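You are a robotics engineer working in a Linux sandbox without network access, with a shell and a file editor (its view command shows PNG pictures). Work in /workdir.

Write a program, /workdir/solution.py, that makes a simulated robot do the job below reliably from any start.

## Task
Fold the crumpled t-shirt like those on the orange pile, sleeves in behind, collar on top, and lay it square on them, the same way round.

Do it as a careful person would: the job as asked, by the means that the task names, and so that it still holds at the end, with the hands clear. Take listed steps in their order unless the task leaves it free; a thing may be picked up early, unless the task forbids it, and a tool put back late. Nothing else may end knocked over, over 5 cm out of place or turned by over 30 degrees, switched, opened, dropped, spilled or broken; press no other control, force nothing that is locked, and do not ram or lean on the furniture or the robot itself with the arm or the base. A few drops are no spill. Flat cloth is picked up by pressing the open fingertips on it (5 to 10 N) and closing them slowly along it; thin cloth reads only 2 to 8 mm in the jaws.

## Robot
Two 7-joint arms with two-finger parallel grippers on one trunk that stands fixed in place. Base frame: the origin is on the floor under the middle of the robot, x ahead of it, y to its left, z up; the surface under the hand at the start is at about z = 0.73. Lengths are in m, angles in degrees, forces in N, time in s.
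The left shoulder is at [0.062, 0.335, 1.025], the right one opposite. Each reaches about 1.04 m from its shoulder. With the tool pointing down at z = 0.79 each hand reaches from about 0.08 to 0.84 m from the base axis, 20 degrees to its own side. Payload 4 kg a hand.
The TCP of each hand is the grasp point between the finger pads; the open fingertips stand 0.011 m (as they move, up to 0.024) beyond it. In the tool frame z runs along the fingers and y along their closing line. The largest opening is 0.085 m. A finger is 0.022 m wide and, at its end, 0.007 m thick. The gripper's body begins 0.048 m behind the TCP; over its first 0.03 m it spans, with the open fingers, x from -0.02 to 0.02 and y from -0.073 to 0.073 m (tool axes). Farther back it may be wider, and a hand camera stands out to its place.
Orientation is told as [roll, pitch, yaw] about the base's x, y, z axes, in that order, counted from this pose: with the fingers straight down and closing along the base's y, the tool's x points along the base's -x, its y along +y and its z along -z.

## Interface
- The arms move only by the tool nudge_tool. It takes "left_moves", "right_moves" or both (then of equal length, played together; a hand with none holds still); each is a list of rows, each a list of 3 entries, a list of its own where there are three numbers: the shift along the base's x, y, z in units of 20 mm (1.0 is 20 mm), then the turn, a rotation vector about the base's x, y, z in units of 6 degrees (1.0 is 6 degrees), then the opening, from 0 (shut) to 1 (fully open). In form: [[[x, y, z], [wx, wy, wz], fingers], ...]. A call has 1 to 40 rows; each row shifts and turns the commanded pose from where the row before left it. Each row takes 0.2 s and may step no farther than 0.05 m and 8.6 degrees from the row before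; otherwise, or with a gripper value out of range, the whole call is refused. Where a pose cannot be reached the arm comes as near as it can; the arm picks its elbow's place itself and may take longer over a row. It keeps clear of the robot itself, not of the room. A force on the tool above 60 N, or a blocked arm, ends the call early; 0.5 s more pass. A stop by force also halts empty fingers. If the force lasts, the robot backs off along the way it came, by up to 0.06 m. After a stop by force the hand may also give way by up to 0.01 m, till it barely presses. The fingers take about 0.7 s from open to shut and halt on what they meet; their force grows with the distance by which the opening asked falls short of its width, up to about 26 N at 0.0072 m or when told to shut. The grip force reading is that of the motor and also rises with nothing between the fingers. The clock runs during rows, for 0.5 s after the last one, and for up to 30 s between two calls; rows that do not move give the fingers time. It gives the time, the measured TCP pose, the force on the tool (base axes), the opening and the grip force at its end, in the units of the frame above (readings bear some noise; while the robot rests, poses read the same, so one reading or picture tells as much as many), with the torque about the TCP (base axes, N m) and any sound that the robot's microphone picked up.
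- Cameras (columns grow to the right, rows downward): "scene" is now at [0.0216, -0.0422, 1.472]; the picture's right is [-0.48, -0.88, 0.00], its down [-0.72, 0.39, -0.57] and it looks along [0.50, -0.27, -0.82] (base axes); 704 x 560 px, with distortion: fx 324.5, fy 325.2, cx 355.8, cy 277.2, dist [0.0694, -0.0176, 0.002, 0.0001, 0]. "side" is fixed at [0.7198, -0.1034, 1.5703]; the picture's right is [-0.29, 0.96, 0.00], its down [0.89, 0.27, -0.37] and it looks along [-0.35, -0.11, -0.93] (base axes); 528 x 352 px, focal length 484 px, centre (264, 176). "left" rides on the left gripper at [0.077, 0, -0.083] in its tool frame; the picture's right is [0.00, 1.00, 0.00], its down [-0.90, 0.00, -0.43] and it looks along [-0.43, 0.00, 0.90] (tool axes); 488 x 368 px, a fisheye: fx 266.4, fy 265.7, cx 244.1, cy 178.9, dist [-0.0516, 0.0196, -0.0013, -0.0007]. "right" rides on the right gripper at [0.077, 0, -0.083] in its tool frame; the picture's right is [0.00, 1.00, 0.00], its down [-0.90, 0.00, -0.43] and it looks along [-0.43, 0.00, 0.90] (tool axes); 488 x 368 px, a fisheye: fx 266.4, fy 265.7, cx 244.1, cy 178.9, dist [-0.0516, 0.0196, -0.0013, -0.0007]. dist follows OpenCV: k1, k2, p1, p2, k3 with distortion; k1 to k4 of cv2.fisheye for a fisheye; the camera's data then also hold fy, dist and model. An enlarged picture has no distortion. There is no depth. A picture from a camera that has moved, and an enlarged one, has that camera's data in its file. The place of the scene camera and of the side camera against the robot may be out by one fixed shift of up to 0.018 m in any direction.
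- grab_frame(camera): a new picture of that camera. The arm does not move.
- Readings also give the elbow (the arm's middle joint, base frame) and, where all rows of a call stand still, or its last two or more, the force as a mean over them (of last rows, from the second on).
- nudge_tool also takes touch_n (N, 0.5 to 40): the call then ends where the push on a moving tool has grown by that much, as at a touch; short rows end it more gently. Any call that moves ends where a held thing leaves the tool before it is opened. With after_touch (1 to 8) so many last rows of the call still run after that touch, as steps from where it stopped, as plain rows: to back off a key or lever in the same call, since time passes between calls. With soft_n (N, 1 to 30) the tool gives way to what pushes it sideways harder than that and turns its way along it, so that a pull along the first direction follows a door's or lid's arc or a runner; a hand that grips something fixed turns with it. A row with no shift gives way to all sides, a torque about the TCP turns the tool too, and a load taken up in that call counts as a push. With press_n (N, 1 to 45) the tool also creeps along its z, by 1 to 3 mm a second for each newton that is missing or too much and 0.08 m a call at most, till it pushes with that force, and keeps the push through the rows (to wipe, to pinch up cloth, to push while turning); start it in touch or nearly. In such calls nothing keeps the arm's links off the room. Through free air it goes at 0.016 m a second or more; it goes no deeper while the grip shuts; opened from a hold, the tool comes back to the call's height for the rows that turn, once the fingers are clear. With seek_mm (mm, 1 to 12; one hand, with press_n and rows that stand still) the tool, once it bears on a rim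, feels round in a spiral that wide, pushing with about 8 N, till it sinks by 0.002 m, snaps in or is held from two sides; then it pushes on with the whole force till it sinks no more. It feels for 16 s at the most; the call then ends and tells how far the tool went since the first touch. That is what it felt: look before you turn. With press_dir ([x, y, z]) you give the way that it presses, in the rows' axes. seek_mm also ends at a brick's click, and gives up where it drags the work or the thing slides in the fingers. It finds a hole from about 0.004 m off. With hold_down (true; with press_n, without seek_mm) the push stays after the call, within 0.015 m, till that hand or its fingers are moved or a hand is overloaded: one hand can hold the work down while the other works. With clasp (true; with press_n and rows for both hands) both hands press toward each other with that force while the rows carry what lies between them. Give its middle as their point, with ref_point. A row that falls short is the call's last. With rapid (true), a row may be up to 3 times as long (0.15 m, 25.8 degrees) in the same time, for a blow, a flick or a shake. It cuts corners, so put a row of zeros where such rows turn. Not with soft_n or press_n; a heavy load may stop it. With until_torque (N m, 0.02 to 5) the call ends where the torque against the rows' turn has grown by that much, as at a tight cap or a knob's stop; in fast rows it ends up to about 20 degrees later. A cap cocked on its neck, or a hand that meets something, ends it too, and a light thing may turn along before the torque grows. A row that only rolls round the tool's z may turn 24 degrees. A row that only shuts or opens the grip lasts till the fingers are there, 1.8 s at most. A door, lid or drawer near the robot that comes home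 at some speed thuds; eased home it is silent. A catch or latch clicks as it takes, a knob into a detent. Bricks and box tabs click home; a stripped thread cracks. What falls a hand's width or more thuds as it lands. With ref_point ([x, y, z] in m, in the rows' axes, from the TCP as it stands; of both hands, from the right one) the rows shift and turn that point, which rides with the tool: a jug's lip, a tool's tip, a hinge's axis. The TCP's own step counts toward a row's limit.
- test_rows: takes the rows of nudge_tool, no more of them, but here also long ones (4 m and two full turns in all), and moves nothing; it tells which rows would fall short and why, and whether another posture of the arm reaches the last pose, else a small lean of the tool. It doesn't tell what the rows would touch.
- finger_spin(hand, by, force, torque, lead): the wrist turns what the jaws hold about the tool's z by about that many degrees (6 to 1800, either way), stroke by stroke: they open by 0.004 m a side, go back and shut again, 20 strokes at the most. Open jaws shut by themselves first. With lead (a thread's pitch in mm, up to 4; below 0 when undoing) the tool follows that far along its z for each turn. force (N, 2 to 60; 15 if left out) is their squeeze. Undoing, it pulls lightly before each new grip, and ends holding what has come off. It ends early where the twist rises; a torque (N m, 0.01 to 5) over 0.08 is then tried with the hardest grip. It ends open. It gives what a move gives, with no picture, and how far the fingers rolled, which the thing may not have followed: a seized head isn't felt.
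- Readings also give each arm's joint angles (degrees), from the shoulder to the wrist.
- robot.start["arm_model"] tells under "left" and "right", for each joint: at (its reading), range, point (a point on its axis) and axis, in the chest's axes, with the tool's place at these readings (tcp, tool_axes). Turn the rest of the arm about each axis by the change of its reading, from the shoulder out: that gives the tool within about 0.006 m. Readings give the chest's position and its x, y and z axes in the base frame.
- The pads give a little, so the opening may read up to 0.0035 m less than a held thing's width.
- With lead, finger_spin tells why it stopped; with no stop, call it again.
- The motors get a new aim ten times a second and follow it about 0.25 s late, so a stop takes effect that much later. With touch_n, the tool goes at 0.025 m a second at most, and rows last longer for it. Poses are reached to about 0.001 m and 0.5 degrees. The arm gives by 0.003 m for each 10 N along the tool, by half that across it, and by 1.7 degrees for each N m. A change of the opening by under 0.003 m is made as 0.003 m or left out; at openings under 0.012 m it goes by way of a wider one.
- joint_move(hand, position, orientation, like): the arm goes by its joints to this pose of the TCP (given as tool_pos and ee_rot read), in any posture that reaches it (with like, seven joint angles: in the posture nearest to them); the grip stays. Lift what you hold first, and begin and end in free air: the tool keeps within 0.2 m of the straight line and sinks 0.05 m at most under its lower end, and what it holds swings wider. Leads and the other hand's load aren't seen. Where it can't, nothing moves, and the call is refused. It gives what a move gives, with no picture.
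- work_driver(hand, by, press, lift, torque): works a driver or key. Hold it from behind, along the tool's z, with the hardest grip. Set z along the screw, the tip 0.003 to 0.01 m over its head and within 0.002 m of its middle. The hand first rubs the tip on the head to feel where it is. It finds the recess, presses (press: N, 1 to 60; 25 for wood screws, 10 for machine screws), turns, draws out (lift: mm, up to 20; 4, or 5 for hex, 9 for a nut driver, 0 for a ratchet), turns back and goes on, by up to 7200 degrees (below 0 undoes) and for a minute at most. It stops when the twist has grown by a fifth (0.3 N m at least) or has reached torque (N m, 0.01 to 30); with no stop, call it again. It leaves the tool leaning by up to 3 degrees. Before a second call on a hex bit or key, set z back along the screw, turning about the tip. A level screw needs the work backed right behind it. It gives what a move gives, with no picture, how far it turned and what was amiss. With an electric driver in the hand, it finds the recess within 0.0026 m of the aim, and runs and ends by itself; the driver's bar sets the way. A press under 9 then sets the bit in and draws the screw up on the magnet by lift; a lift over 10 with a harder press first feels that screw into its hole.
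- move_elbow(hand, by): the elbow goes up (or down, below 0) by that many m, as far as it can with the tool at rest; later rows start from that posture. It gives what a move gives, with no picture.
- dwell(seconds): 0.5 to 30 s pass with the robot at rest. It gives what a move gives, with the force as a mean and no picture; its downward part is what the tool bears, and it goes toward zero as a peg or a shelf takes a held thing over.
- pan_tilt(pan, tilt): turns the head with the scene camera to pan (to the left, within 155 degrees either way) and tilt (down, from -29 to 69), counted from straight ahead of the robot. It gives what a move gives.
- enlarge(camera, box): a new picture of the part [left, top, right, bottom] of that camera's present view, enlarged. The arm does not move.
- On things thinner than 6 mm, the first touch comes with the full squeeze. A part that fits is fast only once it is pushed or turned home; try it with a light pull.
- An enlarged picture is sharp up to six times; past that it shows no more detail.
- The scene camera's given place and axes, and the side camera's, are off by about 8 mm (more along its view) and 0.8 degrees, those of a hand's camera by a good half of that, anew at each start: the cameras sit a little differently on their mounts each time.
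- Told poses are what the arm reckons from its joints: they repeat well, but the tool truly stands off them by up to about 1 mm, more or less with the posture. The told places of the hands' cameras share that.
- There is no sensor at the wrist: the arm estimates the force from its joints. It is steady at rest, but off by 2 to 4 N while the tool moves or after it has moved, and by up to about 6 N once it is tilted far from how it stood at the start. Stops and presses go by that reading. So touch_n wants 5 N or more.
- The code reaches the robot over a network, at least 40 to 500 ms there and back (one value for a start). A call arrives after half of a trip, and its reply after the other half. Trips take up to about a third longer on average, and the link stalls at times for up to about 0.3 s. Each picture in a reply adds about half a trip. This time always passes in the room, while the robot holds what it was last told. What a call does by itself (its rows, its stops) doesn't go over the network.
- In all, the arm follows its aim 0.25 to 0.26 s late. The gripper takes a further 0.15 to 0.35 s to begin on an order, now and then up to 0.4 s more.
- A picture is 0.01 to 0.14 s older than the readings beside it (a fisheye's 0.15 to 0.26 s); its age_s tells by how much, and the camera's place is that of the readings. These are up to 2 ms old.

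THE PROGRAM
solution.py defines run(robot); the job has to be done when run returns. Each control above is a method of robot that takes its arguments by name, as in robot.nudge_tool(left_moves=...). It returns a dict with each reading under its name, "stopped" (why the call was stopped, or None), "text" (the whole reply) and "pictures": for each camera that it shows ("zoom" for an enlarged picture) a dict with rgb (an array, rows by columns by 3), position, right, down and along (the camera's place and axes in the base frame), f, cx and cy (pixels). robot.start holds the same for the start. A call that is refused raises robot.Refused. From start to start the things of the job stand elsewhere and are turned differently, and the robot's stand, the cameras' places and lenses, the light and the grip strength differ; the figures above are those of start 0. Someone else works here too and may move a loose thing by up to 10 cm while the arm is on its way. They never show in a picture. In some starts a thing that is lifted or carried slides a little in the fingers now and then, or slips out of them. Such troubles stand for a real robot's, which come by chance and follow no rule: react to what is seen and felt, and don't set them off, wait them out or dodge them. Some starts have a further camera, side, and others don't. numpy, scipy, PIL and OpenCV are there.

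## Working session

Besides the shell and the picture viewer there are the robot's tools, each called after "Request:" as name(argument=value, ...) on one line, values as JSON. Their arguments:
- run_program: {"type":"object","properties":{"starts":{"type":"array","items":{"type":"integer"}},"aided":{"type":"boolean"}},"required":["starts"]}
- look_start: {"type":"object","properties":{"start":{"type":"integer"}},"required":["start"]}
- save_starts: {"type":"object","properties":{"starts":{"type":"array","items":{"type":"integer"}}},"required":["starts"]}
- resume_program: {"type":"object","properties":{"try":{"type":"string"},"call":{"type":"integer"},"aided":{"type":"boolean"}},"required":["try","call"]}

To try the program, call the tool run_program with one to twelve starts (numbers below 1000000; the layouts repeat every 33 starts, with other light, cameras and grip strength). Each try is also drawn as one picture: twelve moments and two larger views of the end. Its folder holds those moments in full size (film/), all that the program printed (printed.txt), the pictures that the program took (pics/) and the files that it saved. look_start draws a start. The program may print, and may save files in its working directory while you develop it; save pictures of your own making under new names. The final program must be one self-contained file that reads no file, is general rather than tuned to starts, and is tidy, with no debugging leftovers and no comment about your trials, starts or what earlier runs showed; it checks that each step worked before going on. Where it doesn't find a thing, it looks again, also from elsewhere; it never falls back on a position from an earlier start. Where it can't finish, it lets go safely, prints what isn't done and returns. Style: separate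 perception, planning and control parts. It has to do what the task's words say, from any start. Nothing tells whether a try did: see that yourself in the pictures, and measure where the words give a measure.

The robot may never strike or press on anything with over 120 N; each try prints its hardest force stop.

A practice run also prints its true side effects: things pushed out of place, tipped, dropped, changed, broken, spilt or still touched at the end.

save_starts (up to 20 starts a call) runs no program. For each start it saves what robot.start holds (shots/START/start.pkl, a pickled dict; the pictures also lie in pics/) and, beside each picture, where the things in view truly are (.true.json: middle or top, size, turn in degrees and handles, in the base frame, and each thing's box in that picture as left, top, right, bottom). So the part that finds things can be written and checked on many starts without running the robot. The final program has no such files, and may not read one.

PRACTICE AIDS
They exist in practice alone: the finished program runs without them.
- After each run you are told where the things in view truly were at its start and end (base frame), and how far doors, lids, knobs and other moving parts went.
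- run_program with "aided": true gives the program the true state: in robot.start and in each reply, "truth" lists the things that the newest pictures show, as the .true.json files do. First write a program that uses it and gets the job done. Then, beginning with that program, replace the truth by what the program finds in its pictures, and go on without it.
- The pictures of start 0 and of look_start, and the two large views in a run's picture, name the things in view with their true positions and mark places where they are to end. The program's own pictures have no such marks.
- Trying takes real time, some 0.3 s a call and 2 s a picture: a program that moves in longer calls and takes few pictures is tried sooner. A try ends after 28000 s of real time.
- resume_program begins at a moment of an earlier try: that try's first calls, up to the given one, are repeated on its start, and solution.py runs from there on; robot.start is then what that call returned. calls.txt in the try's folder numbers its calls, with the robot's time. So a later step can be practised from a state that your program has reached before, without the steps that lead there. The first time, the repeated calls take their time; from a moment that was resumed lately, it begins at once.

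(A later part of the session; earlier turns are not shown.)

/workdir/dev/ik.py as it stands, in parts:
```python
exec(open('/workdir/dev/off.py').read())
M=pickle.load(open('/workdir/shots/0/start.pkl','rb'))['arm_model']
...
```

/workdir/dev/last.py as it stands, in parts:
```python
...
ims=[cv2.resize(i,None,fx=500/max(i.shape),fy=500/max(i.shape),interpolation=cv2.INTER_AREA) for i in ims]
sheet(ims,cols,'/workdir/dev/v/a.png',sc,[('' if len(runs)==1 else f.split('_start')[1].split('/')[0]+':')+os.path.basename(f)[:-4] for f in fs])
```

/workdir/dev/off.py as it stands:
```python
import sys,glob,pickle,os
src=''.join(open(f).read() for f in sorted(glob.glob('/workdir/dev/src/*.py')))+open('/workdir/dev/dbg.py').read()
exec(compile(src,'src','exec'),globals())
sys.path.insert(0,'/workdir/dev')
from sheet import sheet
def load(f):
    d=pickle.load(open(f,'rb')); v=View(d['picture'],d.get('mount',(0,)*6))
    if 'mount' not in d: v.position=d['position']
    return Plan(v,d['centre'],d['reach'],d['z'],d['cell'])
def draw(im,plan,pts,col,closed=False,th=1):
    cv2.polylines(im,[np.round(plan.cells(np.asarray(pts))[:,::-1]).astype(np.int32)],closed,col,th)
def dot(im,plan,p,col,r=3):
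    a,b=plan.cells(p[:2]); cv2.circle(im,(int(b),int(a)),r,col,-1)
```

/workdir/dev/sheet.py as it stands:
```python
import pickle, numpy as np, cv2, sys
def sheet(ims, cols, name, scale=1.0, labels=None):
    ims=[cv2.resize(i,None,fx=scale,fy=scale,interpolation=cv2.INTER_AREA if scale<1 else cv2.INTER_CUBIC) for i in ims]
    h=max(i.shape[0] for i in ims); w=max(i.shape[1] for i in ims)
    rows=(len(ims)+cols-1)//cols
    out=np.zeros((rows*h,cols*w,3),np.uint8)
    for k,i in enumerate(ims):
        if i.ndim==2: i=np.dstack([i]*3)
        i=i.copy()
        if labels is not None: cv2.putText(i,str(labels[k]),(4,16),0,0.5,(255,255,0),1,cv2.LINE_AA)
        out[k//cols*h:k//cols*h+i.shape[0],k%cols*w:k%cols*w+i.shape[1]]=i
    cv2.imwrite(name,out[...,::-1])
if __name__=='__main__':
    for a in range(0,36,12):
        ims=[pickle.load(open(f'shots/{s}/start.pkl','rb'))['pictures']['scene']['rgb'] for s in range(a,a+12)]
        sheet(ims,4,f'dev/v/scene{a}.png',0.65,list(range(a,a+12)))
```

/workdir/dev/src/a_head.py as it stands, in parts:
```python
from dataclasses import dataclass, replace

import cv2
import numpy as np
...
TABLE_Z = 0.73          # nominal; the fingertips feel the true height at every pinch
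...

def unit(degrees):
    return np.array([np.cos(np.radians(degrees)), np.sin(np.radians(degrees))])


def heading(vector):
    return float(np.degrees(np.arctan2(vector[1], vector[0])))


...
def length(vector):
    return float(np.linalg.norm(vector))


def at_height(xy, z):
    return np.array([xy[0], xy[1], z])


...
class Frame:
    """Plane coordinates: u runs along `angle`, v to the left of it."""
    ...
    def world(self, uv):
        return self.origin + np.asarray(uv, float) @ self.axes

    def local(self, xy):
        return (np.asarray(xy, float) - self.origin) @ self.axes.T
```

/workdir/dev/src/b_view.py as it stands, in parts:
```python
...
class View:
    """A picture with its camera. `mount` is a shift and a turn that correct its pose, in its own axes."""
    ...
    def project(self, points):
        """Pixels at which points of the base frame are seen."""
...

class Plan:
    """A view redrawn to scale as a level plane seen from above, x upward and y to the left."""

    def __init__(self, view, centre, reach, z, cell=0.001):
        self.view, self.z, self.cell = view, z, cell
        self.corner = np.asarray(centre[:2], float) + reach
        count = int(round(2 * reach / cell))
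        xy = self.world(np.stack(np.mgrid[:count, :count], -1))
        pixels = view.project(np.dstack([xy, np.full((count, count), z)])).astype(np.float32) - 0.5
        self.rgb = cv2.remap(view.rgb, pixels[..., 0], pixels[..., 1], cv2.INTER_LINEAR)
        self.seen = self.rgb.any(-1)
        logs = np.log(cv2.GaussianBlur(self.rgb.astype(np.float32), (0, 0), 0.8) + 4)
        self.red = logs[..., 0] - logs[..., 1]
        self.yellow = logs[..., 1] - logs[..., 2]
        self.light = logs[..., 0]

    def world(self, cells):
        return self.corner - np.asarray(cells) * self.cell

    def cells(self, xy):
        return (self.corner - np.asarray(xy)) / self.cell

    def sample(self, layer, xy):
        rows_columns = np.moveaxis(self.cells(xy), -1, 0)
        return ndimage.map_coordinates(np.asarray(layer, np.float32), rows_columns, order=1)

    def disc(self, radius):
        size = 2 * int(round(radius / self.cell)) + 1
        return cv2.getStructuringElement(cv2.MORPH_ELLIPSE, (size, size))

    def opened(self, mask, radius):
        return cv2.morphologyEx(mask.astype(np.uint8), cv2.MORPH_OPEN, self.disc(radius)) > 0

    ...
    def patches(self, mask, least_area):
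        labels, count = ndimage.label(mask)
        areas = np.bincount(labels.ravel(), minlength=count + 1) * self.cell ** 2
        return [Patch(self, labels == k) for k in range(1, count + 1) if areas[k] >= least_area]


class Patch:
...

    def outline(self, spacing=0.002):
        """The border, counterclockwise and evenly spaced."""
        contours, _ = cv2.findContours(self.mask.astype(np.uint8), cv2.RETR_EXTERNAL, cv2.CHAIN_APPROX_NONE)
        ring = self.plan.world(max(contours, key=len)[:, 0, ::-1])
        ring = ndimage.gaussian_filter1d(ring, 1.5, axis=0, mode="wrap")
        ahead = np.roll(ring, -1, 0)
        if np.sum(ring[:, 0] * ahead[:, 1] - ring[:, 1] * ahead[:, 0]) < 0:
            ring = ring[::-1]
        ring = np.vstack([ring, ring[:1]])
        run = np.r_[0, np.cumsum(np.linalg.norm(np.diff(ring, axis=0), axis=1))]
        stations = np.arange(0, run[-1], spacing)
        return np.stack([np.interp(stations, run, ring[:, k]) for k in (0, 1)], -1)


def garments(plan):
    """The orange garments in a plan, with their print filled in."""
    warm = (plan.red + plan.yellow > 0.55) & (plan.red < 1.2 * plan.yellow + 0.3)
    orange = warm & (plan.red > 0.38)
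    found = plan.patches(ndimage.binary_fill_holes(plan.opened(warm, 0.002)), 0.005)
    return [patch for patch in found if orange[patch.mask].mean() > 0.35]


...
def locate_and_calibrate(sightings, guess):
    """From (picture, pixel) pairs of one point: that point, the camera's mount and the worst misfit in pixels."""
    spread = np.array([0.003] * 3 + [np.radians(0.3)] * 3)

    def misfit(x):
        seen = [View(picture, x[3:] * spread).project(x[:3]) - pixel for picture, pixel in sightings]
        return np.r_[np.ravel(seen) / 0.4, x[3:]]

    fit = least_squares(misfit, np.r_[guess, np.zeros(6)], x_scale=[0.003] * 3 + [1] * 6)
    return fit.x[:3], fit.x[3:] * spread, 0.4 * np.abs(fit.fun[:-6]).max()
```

```bash
cd /workdir && python3 - <<'E'
s=open('dev/src/b_view.py').read()
a=s.index('class Plan:'); b=s.index('    def world(self, cells)')
s=s[:a]+'''class Plan:
    """A view redrawn to scale on a plane: by default the level one at height z, x upward and y to the left."""

    def __init__(self, view, centre, reach, z=TABLE_Z, cell=0.001, plane=None):
        self.view, self.z, self.cell = view, z, cell
        self.plane = np.array([[0, 0, z], [1, 0, 0], [0, 1, 0]] if plane is None else plane, float)
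        self.corner = np.asarray(centre[:2], float) + reach
        count = int(round(2 * reach / cell))
        xy = self.world(np.stack(np.mgrid[:count, :count], -1))
        pixels = view.project(self.in_space(xy)).astype(np.float32) - 0.5
        self.rgb = cv2.remap(view.rgb, pixels[..., 0], pixels[..., 1], cv2.INTER_LINEAR)
        self.seen = self.rgb.any(-1)
        logs = np.log(cv2.GaussianBlur(self.rgb.astype(np.float32), (0, 0), 0.8) + 4)
        self.red = logs[..., 0] - logs[..., 1]
        self.yellow = logs[..., 1] - logs[..., 2]
        self.light = logs[..., 0]

    def in_space(self, xy):
        return self.plane[0] + np.asarray(xy) @ self.plane[1:]

'''+s[b:]
s=s.replace('''        return ndimage.map_coordinates(np.asarray(layer, np.float32), rows_columns, order=1)''','''        return ndimage.map_coordinates(np.asarray(layer, np.float32), rows_columns, order=1, mode="nearest")''')
s=s.replace('''    def outline(self, spacing=0.002):''','''    @cached_property
    def depth(self):
        """For each cell, how far inside the border it is; below zero outside."""
        inside, outside = ndimage.distance_transform_edt(self.mask), ndimage.distance_transform_edt(~self.mask)
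        return (np.where(self.mask, inside - 0.5, 0.5 - outside) * self.plan.cell).astype(np.float32)

    def outline(self, spacing=0.001):''')
a=s.index('def garments(plan)')
open('dev/src/b_view.py','w').write(s[:a].rstrip()+'\n')
h=open('dev/src/a_head.py').read().replace("from dataclasses import dataclass, replace\n","from dataclasses import dataclass, replace\nfrom functools import cached_property\n")
open('dev/src/a_head.py','w').write(h)
E
cat > dev/src/c_find.py <<'E'


# ---------------------------------------------------------------- perception: things

def is_warm(plan):
    return plan.red + plan.yellow > 0.55


def garments(plan, least_area=0.005):
    """The orange garments in a plan, with their print filled in."""
    warm = is_warm(plan) & (plan.red < 1.2 * plan.yellow + 0.3)
    orange = warm & (plan.red > 0.38)
    found = plan.patches(ndimage.binary_fill_holes(plan.opened(warm, 0.002)), least_area)
    return [patch for patch in found if orange[patch.mask].mean() > 0.35]


def sun_on(garment):
    """The yellow disc of the print, if it shows."""
    plan = garment.plan
    yellow = garment.mask & (plan.red < 0.5 * np.median(plan.red[garment.mask])) & (plan.yellow > 0.3)
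    discs = plan.patches(plan.opened(yellow, 0.006), 0.0005)
    return max(discs, key=lambda disc: disc.area) if discs else None


def print_frame(garment):
    """A frame in the middle of the printed sun, u toward the collar; None unless the print lies open."""
    plan, sun = garment.plan, sun_on(garment)
    if sun is None:
        return None
    rows, columns = np.indices(plan.red.shape)
    near = np.hypot(*np.moveaxis(plan.world(np.dstack([rows, columns])) - sun.centre, -1, 0)) < 0.095
    blue = np.log(plan.rgb[..., 2] + 4.0)
    pale = blue > np.median(blue[garment.mask]) + 0.75
    hull = cv2.convexHull(np.argwhere(garment.mask)[:, ::-1].astype(np.int32))
    within = cv2.fillConvexPoly(np.zeros(pale.shape, np.uint8), hull, 1) > 0
    pale &= near & within & ~is_warm(plan) & (plan.light > np.median(plan.light[garment.mask]) - 0.1)
    bands = plan.patches(plan.opened(pale, 0.003), 0.001)
    if not bands:
        return None
    band = min(bands, key=lambda patch: length(patch.centre - sun.centre))
    across = np.linalg.eigh(np.cov(band.points.T))[1][:, 0]
    return Frame(sun.centre, heading(across * np.sign(across @ (sun.centre - band.centre))))


def locate_and_calibrate(sightings, guess):
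    """From (picture, pixel) pairs of one point: that point, the camera's mount and the worst misfit in pixels."""
    spread = np.array([0.003] * 3 + [np.radians(0.3)] * 3)

    def misfit(x):
        seen = [View(picture, x[3:] * spread).project(x[:3]) - pixel for picture, pixel in sightings]
        return np.r_[np.ravel(seen) / 0.4, x[3:]]

    fit = least_squares(misfit, np.r_[guess, np.zeros(6)], x_scale=[0.003] * 3 + [1] * 6)
    return fit.x[:3], fit.x[3:] * spread, 0.4 * np.abs(fit.fun[:-6]).max()


def free_table(plan, clothes):
    """The x of the table's front edge, and the y of the first thing that stands to the left of the clothes."""
    cloth = np.any([patch.mask for patch in clothes], axis=0)
    away = ndimage.distance_transform_edt(~cloth) * plan.cell
    tint = (plan.red + plan.yellow)[(away > 0.02) & (away < 0.08) & plan.seen]
    bare = plan.opened(plan.seen & (plan.red + plan.yellow < 0.5 * np.percentile(tint, 35)), 0.015)
    top = min(plan.patches(bare, 0.03), key=lambda patch: away[patch.mask].min() - patch.area).points
    lowest = min(patch.centre[1] for patch in clothes)
    lane = top[(top[:, 1] > lowest) & (top[:, 1] < lowest + 0.6)]
    front = float(np.percentile(lane[:, 0], 0.5))
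    others = plan.world(np.argwhere(plan.opened(is_warm(plan) & (away > 0.02), 0.004)))
    others = others[(others[:, 0] > front + 0.05) & (others[:, 0] < 0.85) & (others[:, 1] > lowest + 0.3)]
    return front, float(others[:, 1].min()) if len(others) else np.inf


@dataclass(frozen=True)
class Corner:
    """A corner of an outline. Its edges are unit vectors away from it; `runs` tells how far they stay straight."""
    point: np.ndarray
    edges: np.ndarray
    runs: tuple
    flaw: float


def corners_of(patch, widest=120.0):
    """The sharp corners that stick out of an outline."""
    ring = patch.outline()
    arms = [[np.roll(ring, -sign * step, 0) for step in (6, 15, 24)] for sign in (1, -1)]
    edges = np.stack([(far - near) / np.linalg.norm(far - near, axis=1)[:, None] for near, _, far in arms], 1)
    sine = cross(edges[:, 0], edges[:, 1])
    angle = np.degrees(np.arctan2(sine, np.sum(edges[:, 0] * edges[:, 1], 1)))
    meet = arms[0][0] + edges[:, 0] * (cross(arms[1][0] - arms[0][0], edges[:, 1]) / np.maximum(sine, 0.1))[:, None]
    bend = sum(np.linalg.norm(middle - (near + far) / 2, axis=1) for near, middle, far in arms)
    flaw = np.linalg.norm(meet - ring, axis=1) / 0.003 + bend / 0.002
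    flaw[(angle < 35) | (angle > widest)] = np.inf
    found = []
    for k in np.flatnonzero((flaw == ndimage.minimum_filter1d(flaw, 31, mode="wrap")) & (flaw < 4)):
        runs = tuple(straight_run(np.roll(ring, -k, 0)[::sign][3:]) for sign in (1, -1))
        found.append(Corner((meet[k] + ring[k]) / 2, edges[k], runs, float(flaw[k])))
    return found


def straight_run(border):
    """How far a border runs before it turns off."""
    for end in range(12, min(len(border), 260), 3):
        chord = border[end] - border[0]
        if np.abs(cross(border[:end] - border[0], chord)).max() > (0.002 + 0.03 * length(chord)) * length(chord):
            break
    return length(border[end] - border[0])


def stitching(plan, corner, k):
    """How much darker the cloth is where a hem's stitches would run along one edge of a corner."""
    edge, other = corner.edges[k], corner.edges[1 - k]
    inward = other - (other @ edge) * edge
    offsets = np.arange(0.005, 0.0205, 0.0005)
    spots = (corner.point + np.arange(0.006, 0.03, 0.002)[:, None, None] * edge
             + offsets[None, :, None] * inward / length(inward))
    profile = np.median(plan.sample(plan.light, spots), axis=0)
    return float(np.max(np.minimum(profile[:-12], profile[12:]) - profile[6:-6]))


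def hem_corners(garment):
    """The corners that may be the hem's, the likeliest first, each with the hem as its first edge."""
    found, rated = corners_of(garment), []
    for corner in found:
        lines = [stitching(garment.plan, corner, k) for k in (0, 1)]
        k = int(np.argmax(lines))
        hem, side = corner.edges[k], corner.edges[1 - k]
        cuff = any(length(other.point - corner.point - CUFF_WIDTH * hem) < 0.025 for other in found)
        merit = (min(lines[k] / 0.04, 2) + min(corner.runs[k], 0.1) / 0.05 + min(corner.runs[1 - k], 0.08) / 0.05
                 - corner.flaw - 4 * abs(hem @ side) - 4 * cuff)
        rated.append((merit, Corner(corner.point, np.array([hem, side]), corner.runs, corner.flaw)))
    return sorted(rated, key=lambda pair: -pair[0])
E
python3 - <<'E'
h=open('/workdir/dev/src/a_head.py').read()
h=h.replace('''

def unit(''','''
# Half the outline of the flat shirt: u from the hem to the collar, v from its middle line to the side.
PATTERN = np.array([(0.0, 0.0), (0.0, 0.127), (0.197, 0.130), (0.187, 0.168), (0.252, 0.204), (0.292, 0.148),
                    (0.310, 0.104), (0.339, 0.043), (0.329, 0.02), (0.328, 0.0)])
HEM_CORNER, ARMPIT, CUFF_LOW, CUFF_HIGH, _, SHOULDER_SEAM, COLLAR_TIP = PATTERN[1:8]
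CUFF_WIDTH = float(np.linalg.norm(CUFF_HIGH - CUFF_LOW))


def unit(''',1)
h=h.replace('''def at_height(''','''def cross(a, b):
    return a[..., 0] * b[..., 1] - a[..., 1] * b[..., 0]


def at_height(''',1)
open('/workdir/dev/src/a_head.py','w').write(h)
E
python3 - <<'E'
exec(open('dev/off.py').read())
ims=[]
for s in (24,26,32,7):
    p=load(f'runs/013_start{s}/o_01scene.pkl'); G=garments(p); print(s,[(g.centre.round(2).tolist(),round(g.area,3)) for g in G],np.round(free_table(p,G),3))
    p=load(f'runs/013_start{s}/o_04pile.pkl'); g=max(garments(p),key=lambda g:g.area); F=print_frame(g); q=F.local(g.points); print('  pile',F.origin.round(3),round(F.angle,1),q.min(0).round(3),q.max(0).round(3))
    for n in ('o_06zoom','o_07after'):
        p=load(f'runs/013_start{s}/{n}.pkl'); g=max(garments(p),key=lambda g:g.area); im=p.rgb.copy()
        for m,c in hem_corners(g):
            draw(im,p,[c.point+0.03*c.edges[0],c.point],(0,255,0),th=2); draw(im,p,[c.point+0.03*c.edges[1],c.point],(0,0,255))
            r,k=p.cells(c.point); cv2.putText(im,f'{m:.1f}',(int(k)+4,int(r)),0,0.7,(255,255,255),2)
            if n=='o_06zoom': print('    ',round(m,1),np.round(c.runs,3),round(c.flaw,1),round(stitching(p,c,0),3),round(stitching(p,c,1),3))
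        ims.append(cv2.resize(im,(450,450)))
sheet(ims,4,'dev/v/a.png',1,['']*8)
for f in ('runs/022_start0/o_02z.pkl','runs/022_start0/o_04z.pkl','runs/022_start0/o_01a.pkl'):
    p=load(f); g=max(garments(p),key=lambda g:g.area); F=print_frame(g); q=F.local(g.points); print('  pack',F.origin.round(3),round(F.angle,1),q.min(0).round(3),q.max(0).round(3))
E
```

```text
24 [([0.61, -0.31], 0.017), ([0.53, -0.09], 0.025)] [0.198 0.404]
  pile [ 0.537 -0.327] -2.0 [-0.054 -0.082] [0.104 0.075]
     3.9 [0.083 0.057] 0.7 0.164 0.01
     0.3 [0.04  0.092] 1.1 0.016 0.006
     -1.0 [0.028 0.074] 0.8 0.142 0.017
     -1.2 [0.026 0.059] 1.8 -0.0 -0.027
     -2.3 [0.075 0.025] 1.1 0.061 0.001
     -2.6 [0.027 0.023] 1.8 -0.002 -0.073
26 [([0.78, -0.5], 0.009), ([0.73, -0.3], 0.025)] [0.77  0.202]
  pile [ 0.683 -0.53 ] -4.0 [-0.048 -0.08 ] [0.105 0.074]
     3.8 [0.077 0.054] 0.7 0.14 0.019
     0.7 [0.04  0.092] 1.0 0.027 0.013
     -1.1 [0.028 0.073] 0.8 0.141 0.006
     -1.5 [0.023 0.059] 2.1 0.001 -0.009
     -2.5 [0.074 0.022] 1.2 0.07 -0.013
     -4.3 [0.027 0.023] 1.9 -0.06 -0.061
32 [([0.62, -0.22], 0.022), ([0.57, -0.49], 0.011)] [0.206 0.236]Traceback (most recent call last):
  File "<stdin>", line 5, in <module>
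AttributeError: 'NoneType' object has no attribute 'local'
```

View /workdir/dev/v/a.png

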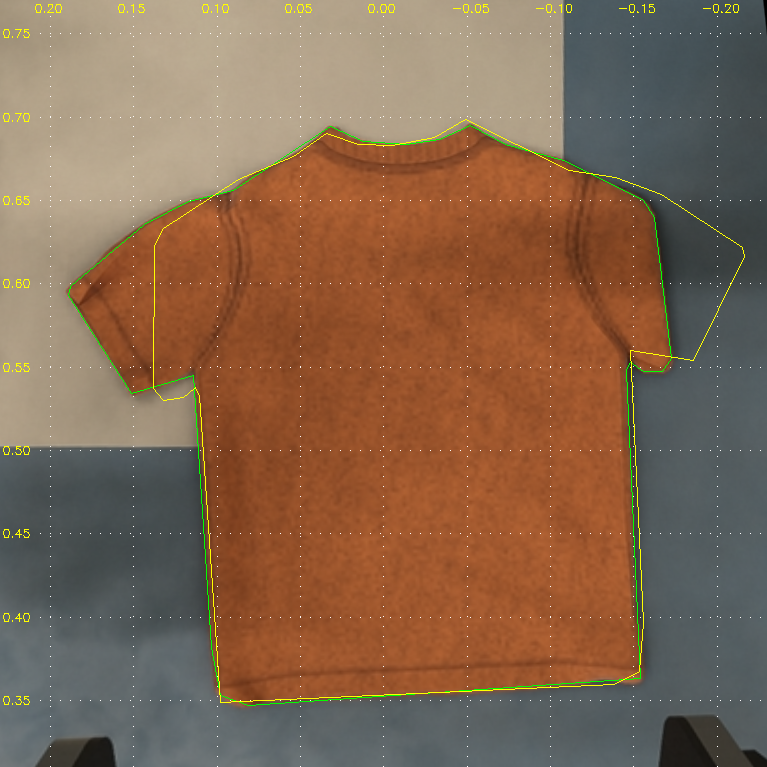

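```bash
cd /workdir && ls && ls dev dev/src && cat dev/mk.sh && wc -l dev/src/* dev/*.py && cat dev/src/a_head.py dev/src/b_view.py
```

```text
__pycache__
dev
pics
runs
shots
solution.py
start0
dev:
cam.py
dbg.py
e1.py
e2.py
ik.py
last.py
lib0.py
mk.sh
off.py
sheet.py
show.py
src
v
x1.py

dev/src:
a_head.py
b_view.py
c_find.py
e_control.py
cd /workdir; cat dev/src/*.py dev/dbg.py "$@" > solution.py; python3 -m py_compile solution.py; date
   65 dev/src/a_head.py
  122 dev/src/b_view.py
  130 dev/src/c_find.py
  139 dev/src/e_control.py
   20 dev/cam.py
   24 dev/dbg.py
   30 dev/e1.py
   36 dev/e2.py
   18 dev/ik.py
   12 dev/last.py
  118 dev/lib0.py
   13 dev/off.py
   16 dev/sheet.py
   15 dev/show.py
   37 dev/x1.py
  795 total
from dataclasses import dataclass, replace
from functools import cached_property

import cv2
import numpy as np
from scipy import ndimage
from scipy.optimize import least_squares
from scipy.spatial.transform import Rotation

HANDS = ("left", "right")
SHOULDER = {"left": np.array([0.062, 0.335, 1.025]), "right": np.array([0.062, -0.335, 1.025])}
TABLE_Z = 0.73          # nominal; the fingertips feel the true height at every pinch
TIP = 0.024             # the shut fingertips stand this far beyond the TCP
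UPPER_ARM, FOREARM = 0.421, 0.314
WRIST = 0.31            # from the TCP back to the wrist's centre
WRIST_REACH = 0.705     # from the shoulder to the wrist, with the elbow still bent
JAW = 0.085             # largest opening
CAMERA_IN_TOOL = np.array([0.077, 0.0, -0.083])

# Half the outline of the flat shirt: u from the hem to the collar, v from its middle line to the side.
PATTERN = np.array([(0.0, 0.0), (0.0, 0.127), (0.197, 0.130), (0.187, 0.168), (0.252, 0.204), (0.292, 0.148),
                    (0.310, 0.104), (0.339, 0.043), (0.329, 0.02), (0.328, 0.0)])
HEM_CORNER, ARMPIT, CUFF_LOW, CUFF_HIGH, _, SHOULDER_SEAM, COLLAR_TIP = PATTERN[1:8]
CUFF_WIDTH = float(np.linalg.norm(CUFF_HIGH - CUFF_LOW))


def unit(degrees):
    return np.array([np.cos(np.radians(degrees)), np.sin(np.radians(degrees))])


def heading(vector):
    return float(np.degrees(np.arctan2(vector[1], vector[0])))


def wrap(degrees, period=360.0):
    return (degrees + period / 2) % period - period / 2


def length(vector):
    return float(np.linalg.norm(vector))


def cross(a, b):
    return a[..., 0] * b[..., 1] - a[..., 1] * b[..., 0]


def at_height(xy, z):
    return np.array([xy[0], xy[1], z])


@dataclass(frozen=True)
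class Frame:
    """Plane coordinates: u runs along `angle`, v to the left of it."""
    origin: np.ndarray
    angle: float

    @property
    def axes(self):
        return np.array([unit(self.angle), unit(self.angle + 90)])

    def world(self, uv):
        return self.origin + np.asarray(uv, float) @ self.axes

    def local(self, xy):
        return (np.asarray(xy, float) - self.origin) @ self.axes.T


# ---------------------------------------------------------------- perception: pictures

class View:
    """A picture with its camera. `mount` is a shift and a turn that correct its pose, in its own axes."""

    def __init__(self, picture, mount=(0.0,) * 6):
        self.picture = picture
        self.rgb = np.ascontiguousarray(picture["rgb"], np.uint8)
        told = np.array([picture["right"], picture["down"], picture["along"]], float)
        self.axes = Rotation.from_rotvec(mount[3:]).as_matrix() @ told
        self.position = np.asarray(picture["position"], float) + np.asarray(mount[:3]) @ told

    def project(self, points):
        """Pixels at which points of the base frame are seen."""
        x, y, z = np.moveaxis((np.asarray(points, float) - self.position) @ self.axes.T, -1, 0)
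        lens = self.picture
        if lens.get("model") == "fisheye":
            radius = np.maximum(np.hypot(x, y), 1e-9)
            theta = np.arctan2(radius, z)
            scale = theta * np.polyval([*lens["dist"][::-1], 1.0], theta ** 2) / radius
            a, b = x * scale, y * scale
        else:
            a, b = (np.clip(c / np.maximum(z, 1e-3), -1.8, 1.8) for c in (x, y))
            if lens.get("dist") is not None:
                k1, k2, p1, p2, k3 = lens["dist"]
                r2 = a * a + b * b
                scale = np.polyval([k3, k2, k1, 1.0], r2)
                a, b = (a * scale + 2 * p1 * a * b + p2 * (r2 + 2 * a * a),
                        b * scale + 2 * p2 * a * b + p1 * (r2 + 2 * b * b))
        return np.stack([a * lens["f"] + lens["cx"], b * lens.get("fy", lens["f"]) + lens["cy"]], -1)

    def box_round(self, points):
        """The part of the picture that holds these points, for `enlarge`."""
        pixels = self.project(points)
        size = np.array(self.rgb.shape[1::-1])
        low, high = np.clip(pixels.min(0), 0, size - 16), np.clip(pixels.max(0), 16, size)
        return [int(low[0]), int(low[1]), int(high[0]), int(high[1])]

    def shifted(self, xy, z_from, z_to):
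        """Where a point that seems to lie at xy on one level lies if it is on another."""
        scale = (self.position[2] - z_to) / (self.position[2] - z_from)
        return self.position[:2] + (np.asarray(xy) - self.position[:2]) * scale


class Plan:
    """A view redrawn to scale on a plane: by default the level one at height z, x upward and y to the left."""

    def __init__(self, view, centre, reach, z=TABLE_Z, cell=0.001, plane=None):
        self.view, self.z, self.cell = view, z, cell
        self.plane = np.array([[0, 0, z], [1, 0, 0], [0, 1, 0]] if plane is None else plane, float)
        self.corner = np.asarray(centre[:2], float) + reach
        count = int(round(2 * reach / cell))
        xy = self.world(np.stack(np.mgrid[:count, :count], -1))
        pixels = view.project(self.in_space(xy)).astype(np.float32) - 0.5
        self.rgb = cv2.remap(view.rgb, pixels[..., 0], pixels[..., 1], cv2.INTER_LINEAR)
        self.seen = self.rgb.any(-1)
        logs = np.log(cv2.GaussianBlur(self.rgb.astype(np.float32), (0, 0), 0.8) + 4)
        self.red = logs[..., 0] - logs[..., 1]
        self.yellow = logs[..., 1] - logs[..., 2]
        self.light = logs[..., 0]

    def in_space(self, xy):
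        return self.plane[0] + np.asarray(xy) @ self.plane[1:]

    def world(self, cells):
        return self.corner - np.asarray(cells) * self.cell

    def cells(self, xy):
        return (self.corner - np.asarray(xy)) / self.cell

    def sample(self, layer, xy):
        rows_columns = np.moveaxis(self.cells(xy), -1, 0)
        return ndimage.map_coordinates(np.asarray(layer, np.float32), rows_columns, order=1, mode="nearest")

    def disc(self, radius):
        size = 2 * int(round(radius / self.cell)) + 1
        return cv2.getStructuringElement(cv2.MORPH_ELLIPSE, (size, size))

    def opened(self, mask, radius):
        return cv2.morphologyEx(mask.astype(np.uint8), cv2.MORPH_OPEN, self.disc(radius)) > 0

    def closed(self, mask, radius):
        return cv2.morphologyEx(mask.astype(np.uint8), cv2.MORPH_CLOSE, self.disc(radius)) > 0

    def patches(self, mask, least_area):
        labels, count = ndimage.label(mask)
        areas = np.bincount(labels.ravel(), minlength=count + 1) * self.cell ** 2
        return [Patch(self, labels == k) for k in range(1, count + 1) if areas[k] >= least_area]


class Patch:
    """A connected region of a plan."""

    def __init__(self, plan, mask):
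        self.plan, self.mask = plan, mask
        self.points = plan.world(np.argwhere(mask))
        self.centre = self.points.mean(0)
        self.area = len(self.points) * plan.cell ** 2

    def holds(self, xy):
        return self.plan.sample(self.mask, np.atleast_2d(xy)) > 0.5

    @cached_property
    def depth(self):
        """For each cell, how far inside the border it is; below zero outside."""
        inside, outside = ndimage.distance_transform_edt(self.mask), ndimage.distance_transform_edt(~self.mask)
        return (np.where(self.mask, inside - 0.5, 0.5 - outside) * self.plan.cell).astype(np.float32)

    def outline(self, spacing=0.001):
        """The border, counterclockwise and evenly spaced."""
        contours, _ = cv2.findContours(self.mask.astype(np.uint8), cv2.RETR_EXTERNAL, cv2.CHAIN_APPROX_NONE)
        ring = self.plan.world(max(contours, key=len)[:, 0, ::-1])
        ring = ndimage.gaussian_filter1d(ring, 1.5, axis=0, mode="wrap")
        ahead = np.roll(ring, -1, 0)
        if np.sum(ring[:, 0] * ahead[:, 1] - ring[:, 1] * ahead[:, 0]) < 0:
            ring = ring[::-1]
        ring = np.vstack([ring, ring[:1]])
        run = np.r_[0, np.cumsum(np.linalg.norm(np.diff(ring, axis=0), axis=1))]
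        stations = np.arange(0, run[-1], spacing)
        return np.stack([np.interp(stations, run, ring[:, k]) for k in (0, 1)], -1)
```

```bash
cd /workdir && cat dev/src/c_find.py dev/src/e_control.py
```

```text
# ---------------------------------------------------------------- perception: things

def is_warm(plan):
    return plan.red + plan.yellow > 0.55


def garments(plan, least_area=0.005):
    """The orange garments in a plan, with their print filled in."""
    warm = is_warm(plan) & (plan.red < 1.2 * plan.yellow + 0.3)
    orange = warm & (plan.red > 0.38)
    found = plan.patches(ndimage.binary_fill_holes(plan.opened(warm, 0.002)), least_area)
    return [patch for patch in found if orange[patch.mask].mean() > 0.35]


def sun_on(garment):
    """The yellow disc of the print, if it shows."""
    plan = garment.plan
    yellow = garment.mask & (plan.red < 0.5 * np.median(plan.red[garment.mask])) & (plan.yellow > 0.3)
    discs = plan.patches(plan.opened(yellow, 0.006), 0.0005)
    return max(discs, key=lambda disc: disc.area) if discs else None


def print_frame(garment):
    """A frame in the middle of the printed sun, u toward the collar; None unless the print lies open."""
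    plan, sun = garment.plan, sun_on(garment)
    if sun is None:
        return None
    rows, columns = np.indices(plan.red.shape)
    near = np.hypot(*np.moveaxis(plan.world(np.dstack([rows, columns])) - sun.centre, -1, 0)) < 0.095
    blue = np.log(plan.rgb[..., 2] + 4.0)
    pale = blue > np.median(blue[garment.mask]) + 0.75
    hull = cv2.convexHull(np.argwhere(garment.mask)[:, ::-1].astype(np.int32))
    within = cv2.fillConvexPoly(np.zeros(pale.shape, np.uint8), hull, 1) > 0
    pale &= near & within & ~is_warm(plan) & (plan.light > np.median(plan.light[garment.mask]) - 0.1)
    bands = plan.patches(plan.opened(pale, 0.003), 0.001)
    if not bands:
        return None
    band = min(bands, key=lambda patch: length(patch.centre - sun.centre))
    across = np.linalg.eigh(np.cov(band.points.T))[1][:, 0]
    return Frame(sun.centre, heading(across * np.sign(across @ (sun.centre - band.centre))))


def locate_and_calibrate(sightings, guess):
    """From (picture, pixel) pairs of one point: that point, the camera's mount and the worst misfit in pixels."""
    spread = np.array([0.003] * 3 + [np.radians(0.3)] * 3)

    def misfit(x):
        seen = [View(picture, x[3:] * spread).project(x[:3]) - pixel for picture, pixel in sightings]
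        return np.r_[np.ravel(seen) / 0.4, x[3:]]

    fit = least_squares(misfit, np.r_[guess, np.zeros(6)], x_scale=[0.003] * 3 + [1] * 6)
    return fit.x[:3], fit.x[3:] * spread, 0.4 * np.abs(fit.fun[:-6]).max()


def free_table(plan, clothes):
    """The x of the table's front edge, and the y of the first thing that stands to the left of the clothes."""
    cloth = np.any([patch.mask for patch in clothes], axis=0)
    away = ndimage.distance_transform_edt(~cloth) * plan.cell
    tint = (plan.red + plan.yellow)[(away > 0.02) & (away < 0.08) & plan.seen]
    bare = plan.opened(plan.seen & (plan.red + plan.yellow < 0.5 * np.percentile(tint, 35)), 0.015)
    top = min(plan.patches(bare, 0.03), key=lambda patch: away[patch.mask].min() - patch.area).points
    lowest = min(patch.centre[1] for patch in clothes)
    lane = top[(top[:, 1] > lowest) & (top[:, 1] < lowest + 0.6)]
    front = float(np.percentile(lane[:, 0], 0.5))
    others = plan.world(np.argwhere(plan.opened(is_warm(plan) & (away > 0.02), 0.004)))
    others = others[(others[:, 0] > front + 0.05) & (others[:, 0] < 0.85) & (others[:, 1] > lowest + 0.3)]
    return front, float(others[:, 1].min()) if len(others) else np.inf


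@dataclass(frozen=True)
class Corner:
    """A corner of an outline. Its edges are unit vectors away from it; `runs` tells how far they stay straight."""
    point: np.ndarray
    edges: np.ndarray
    runs: tuple
    flaw: float


def corners_of(patch, widest=120.0):
    """The sharp corners that stick out of an outline."""
    ring = patch.outline()
    arms = [[np.roll(ring, -sign * step, 0) for step in (6, 15, 24)] for sign in (1, -1)]
    edges = np.stack([(far - near) / np.linalg.norm(far - near, axis=1)[:, None] for near, _, far in arms], 1)
    sine = cross(edges[:, 0], edges[:, 1])
    angle = np.degrees(np.arctan2(sine, np.sum(edges[:, 0] * edges[:, 1], 1)))
    meet = arms[0][0] + edges[:, 0] * (cross(arms[1][0] - arms[0][0], edges[:, 1]) / np.maximum(sine, 0.1))[:, None]
    bend = sum(np.linalg.norm(middle - (near + far) / 2, axis=1) for near, middle, far in arms)
    flaw = np.linalg.norm(meet - ring, axis=1) / 0.003 + bend / 0.002
    flaw[(angle < 35) | (angle > widest)] = np.inf
    found = []
    for k in np.flatnonzero((flaw == ndimage.minimum_filter1d(flaw, 31, mode="wrap")) & (flaw < 4)):
        runs = tuple(straight_run(np.roll(ring, -k, 0)[::sign][3:]) for sign in (1, -1))
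        found.append(Corner((meet[k] + ring[k]) / 2, edges[k], runs, float(flaw[k])))
    return found


def straight_run(border):
    """How far a border runs before it turns off."""
    for end in range(12, min(len(border), 260), 3):
        chord = border[end] - border[0]
        if np.abs(cross(border[:end] - border[0], chord)).max() > (0.002 + 0.03 * length(chord)) * length(chord):
            break
    return length(border[end] - border[0])


def stitching(plan, corner, k):
    """How much darker the cloth is where a hem's stitches would run along one edge of a corner."""
    edge, other = corner.edges[k], corner.edges[1 - k]
    inward = other - (other @ edge) * edge
    offsets = np.arange(0.005, 0.0205, 0.0005)
    spots = (corner.point + np.arange(0.006, 0.03, 0.002)[:, None, None] * edge
             + offsets[None, :, None] * inward / length(inward))
    profile = np.median(plan.sample(plan.light, spots), axis=0)
    return float(np.max(np.minimum(profile[:-12], profile[12:]) - profile[6:-6]))


def hem_corners(garment):
    """The corners that may be the hem's, the likeliest first, each with the hem as its first edge."""
    found, rated = corners_of(garment), []
    for corner in found:
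        lines = [stitching(garment.plan, corner, k) for k in (0, 1)]
        k = int(np.argmax(lines))
        hem, side = corner.edges[k], corner.edges[1 - k]
        cuff = any(length(other.point - corner.point - CUFF_WIDTH * hem) < 0.025 for other in found)
        merit = (min(lines[k] / 0.04, 2) + min(corner.runs[k], 0.1) / 0.05 + min(corner.runs[1 - k], 0.08) / 0.05
                 - corner.flaw - 4 * abs(hem @ side) - 4 * cuff)
        rated.append((merit, Corner(corner.point, np.array([hem, side]), corner.runs, corner.flaw)))
    return sorted(rated, key=lambda pair: -pair[0])


# ---------------------------------------------------------------- control

@dataclass(frozen=True)
class Pose:
    """A hand's goal. `lean` points where the fingers point, and its length is their angle to the plumb line."""
    position: np.ndarray
    yaw: float
    lean: np.ndarray
    opening: float

    @property
    def rotation(self):
        swing = Rotation.from_rotvec([self.lean[1], -self.lean[0], 0.0], degrees=True)
        return swing * Rotation.from_euler("z", self.yaw, degrees=True)

    @property
    def fingers(self):
        return self.rotation.apply([0.0, 0.0, -1.0])

    @property
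    def tip(self):
        return self.position + TIP * self.fingers

    def toward(self, other, share):
        return Pose(self.position + (other.position - self.position) * share,
                    self.yaw + (other.yaw - self.yaw) * share,
                    self.lean + (other.lean - self.lean) * share, other.opening)

    def moved(self, shift):
        return replace(self, position=self.position + shift)


def easy_yaw(hand, xy):
    """The yaw that puts the last joint in the middle of its range."""
    return 180 + heading(np.asarray(xy[:2]) - SHOULDER[hand][:2])


def within_reach(hand, pose):
    """Whether the arm gets there with its elbow up and bent, and the wrist short of its stop."""
    line = pose.position - WRIST * pose.fingers - SHOULDER[hand]
    span = length(line)
    if span > WRIST_REACH:
        return False
    dip = np.arccos(np.clip((FOREARM ** 2 + span ** 2 - UPPER_ARM ** 2) / (2 * FOREARM * span), -1, 1))
    rise = np.arcsin(line[2] / span) - dip
    forearm = np.r_[np.cos(rise) * unit(heading(line)), np.sin(rise)]
    return forearm @ pose.fingers > np.cos(np.radians(106))


def tip_pose(hand, tip, yaw, opening, lean=(0.0, 0.0), give=None):
    """The pose with the fingertips at `tip`, leaning further along `give` where the wrist is out of reach."""
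    tip = np.asarray(tip, float)
    outward = tip[:2] - SHOULDER[hand][:2]
    give = outward / length(outward) if give is None else give * np.sign(give @ outward)
    for extra in range(0, 41, 2):
        pose = Pose(tip, yaw, np.asarray(lean, float) + extra * give, opening)
        pose = pose.moved(-TIP * pose.fingers)
        if within_reach(hand, pose):
            break
    return pose


def camera_pose(place, target, yaw):
    """The pose from which a hand's camera at `place` sees `target` in the part of its picture free of fingers."""
    ray = np.asarray(target, float) - place
    slant = np.degrees(np.arctan2(length(ray[:2]), -ray[2])) * unit(heading(ray))
    pose = Pose(np.zeros(3), yaw, slant - 11 * unit(yaw), 1.0)
    return pose.moved(place - pose.rotation.apply(CAMERA_IN_TOOL * [-1, 1, -1]))


class Arms:
    """Moves the two hands and keeps their latest readings."""

    def __init__(self, robot):
        self.robot = robot
        self.reading = robot.start
        self.opening = {hand: self.gap(hand) / JAW if self.gap(hand) > 0.012 else 0.0 for hand in HANDS}

    def gap(self, hand):
        return min(float(self.reading[f"{hand}_finger_gap"]), JAW)

    def force(self, hand):
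        return np.array(self.reading[f"{hand}_wrist_force"], float)

    def pose(self, hand):
        position = np.array(self.reading[f"{hand}_tool_pos"], float)
        rotation = Rotation.from_euler("xyz", self.reading[f"{hand}_ee_rot"], degrees=True)
        fingers = rotation.apply([0.0, 0.0, -1.0])
        lean = np.degrees(np.arccos(np.clip(-fingers[2], -1, 1))) * unit(heading(fingers))
        swing = Pose(position, 0.0, lean, 0.0).rotation
        yaw, middle = (swing.inv() * rotation).as_euler("zyx", degrees=True)[0], easy_yaw(hand, position)
        return Pose(position, middle + wrap(yaw - middle), lean, self.opening[hand])

    def play(self, tracks, **options):
        """Runs through the poses, a row each. False if the robot stopped on the way."""
        rows = {}
        for hand, track in tracks.items():
            rows[hand] = [[((b.position - a.position) / 0.02).tolist(),
                           ((b.rotation * a.rotation.inv()).as_rotvec(degrees=True) / 6).tolist(),
                           float(b.opening)] for a, b in zip([self.pose(hand)] + track, track)]
        for first in range(0, max(map(len, rows.values())), 40):
            moves = {f"{hand}_moves": rows[hand][first:first + 40] for hand in rows}
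            self.reading = self.robot.nudge_tool(**moves, **options)
            for hand in rows:
                self.opening[hand] = moves[f"{hand}_moves"][-1][2]
            if self.reading["stopped"]:
                return False
        return True

    def follow(self, ways, step=0.045, **options):
        """Moves the hands together through their waypoints. True if they got to the last ones."""
        steps = np.broadcast_to(step, len(next(iter(ways.values()))))
        tracks = {hand: [self.pose(hand)] for hand in ways}
        for k, stride in enumerate(steps):
            legs = {hand: (tracks[hand][-1], ways[hand][k]) for hand in ways}
            count = max(max(length(b.position - a.position) / stride,
                            np.hypot(b.yaw - a.yaw, length(b.lean - a.lean)) / 7.8) for a, b in legs.values())
            count = max(1, int(np.ceil(count)))
            for hand, (a, b) in legs.items():
                tracks[hand] += [a.toward(b, (i + 1) / count) for i in range(count)]
        finished = self.play({hand: track[1:] for hand, track in tracks.items()}, **options)
        return finished and all(length(self.pose(hand).position - way[-1].position) < 0.015
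                                for hand, way in ways.items())

    def holding(self, hand):
        return self.opening[hand] == 0 and self.gap(hand) > 0.0012

    def swing_to(self, hand, pose):
        """Goes to a pose in free air by the joints, ending with the elbow up and the wrist untwisted."""
        azimuth, sign = easy_yaw(hand, pose.position) - 180, 1 if hand == "right" else -1
        joints = [sign * azimuth, 25, 0, 90, 0, 65, sign * (pose.yaw - azimuth - 180)]
        try:
            self.reading = self.robot.joint_move(hand=hand, position=pose.position.tolist(), like=joints,
                                                 orientation=pose.rotation.as_euler("xyz", degrees=True).tolist())
        except self.robot.Refused:
            return False
        return not self.reading["stopped"]
```

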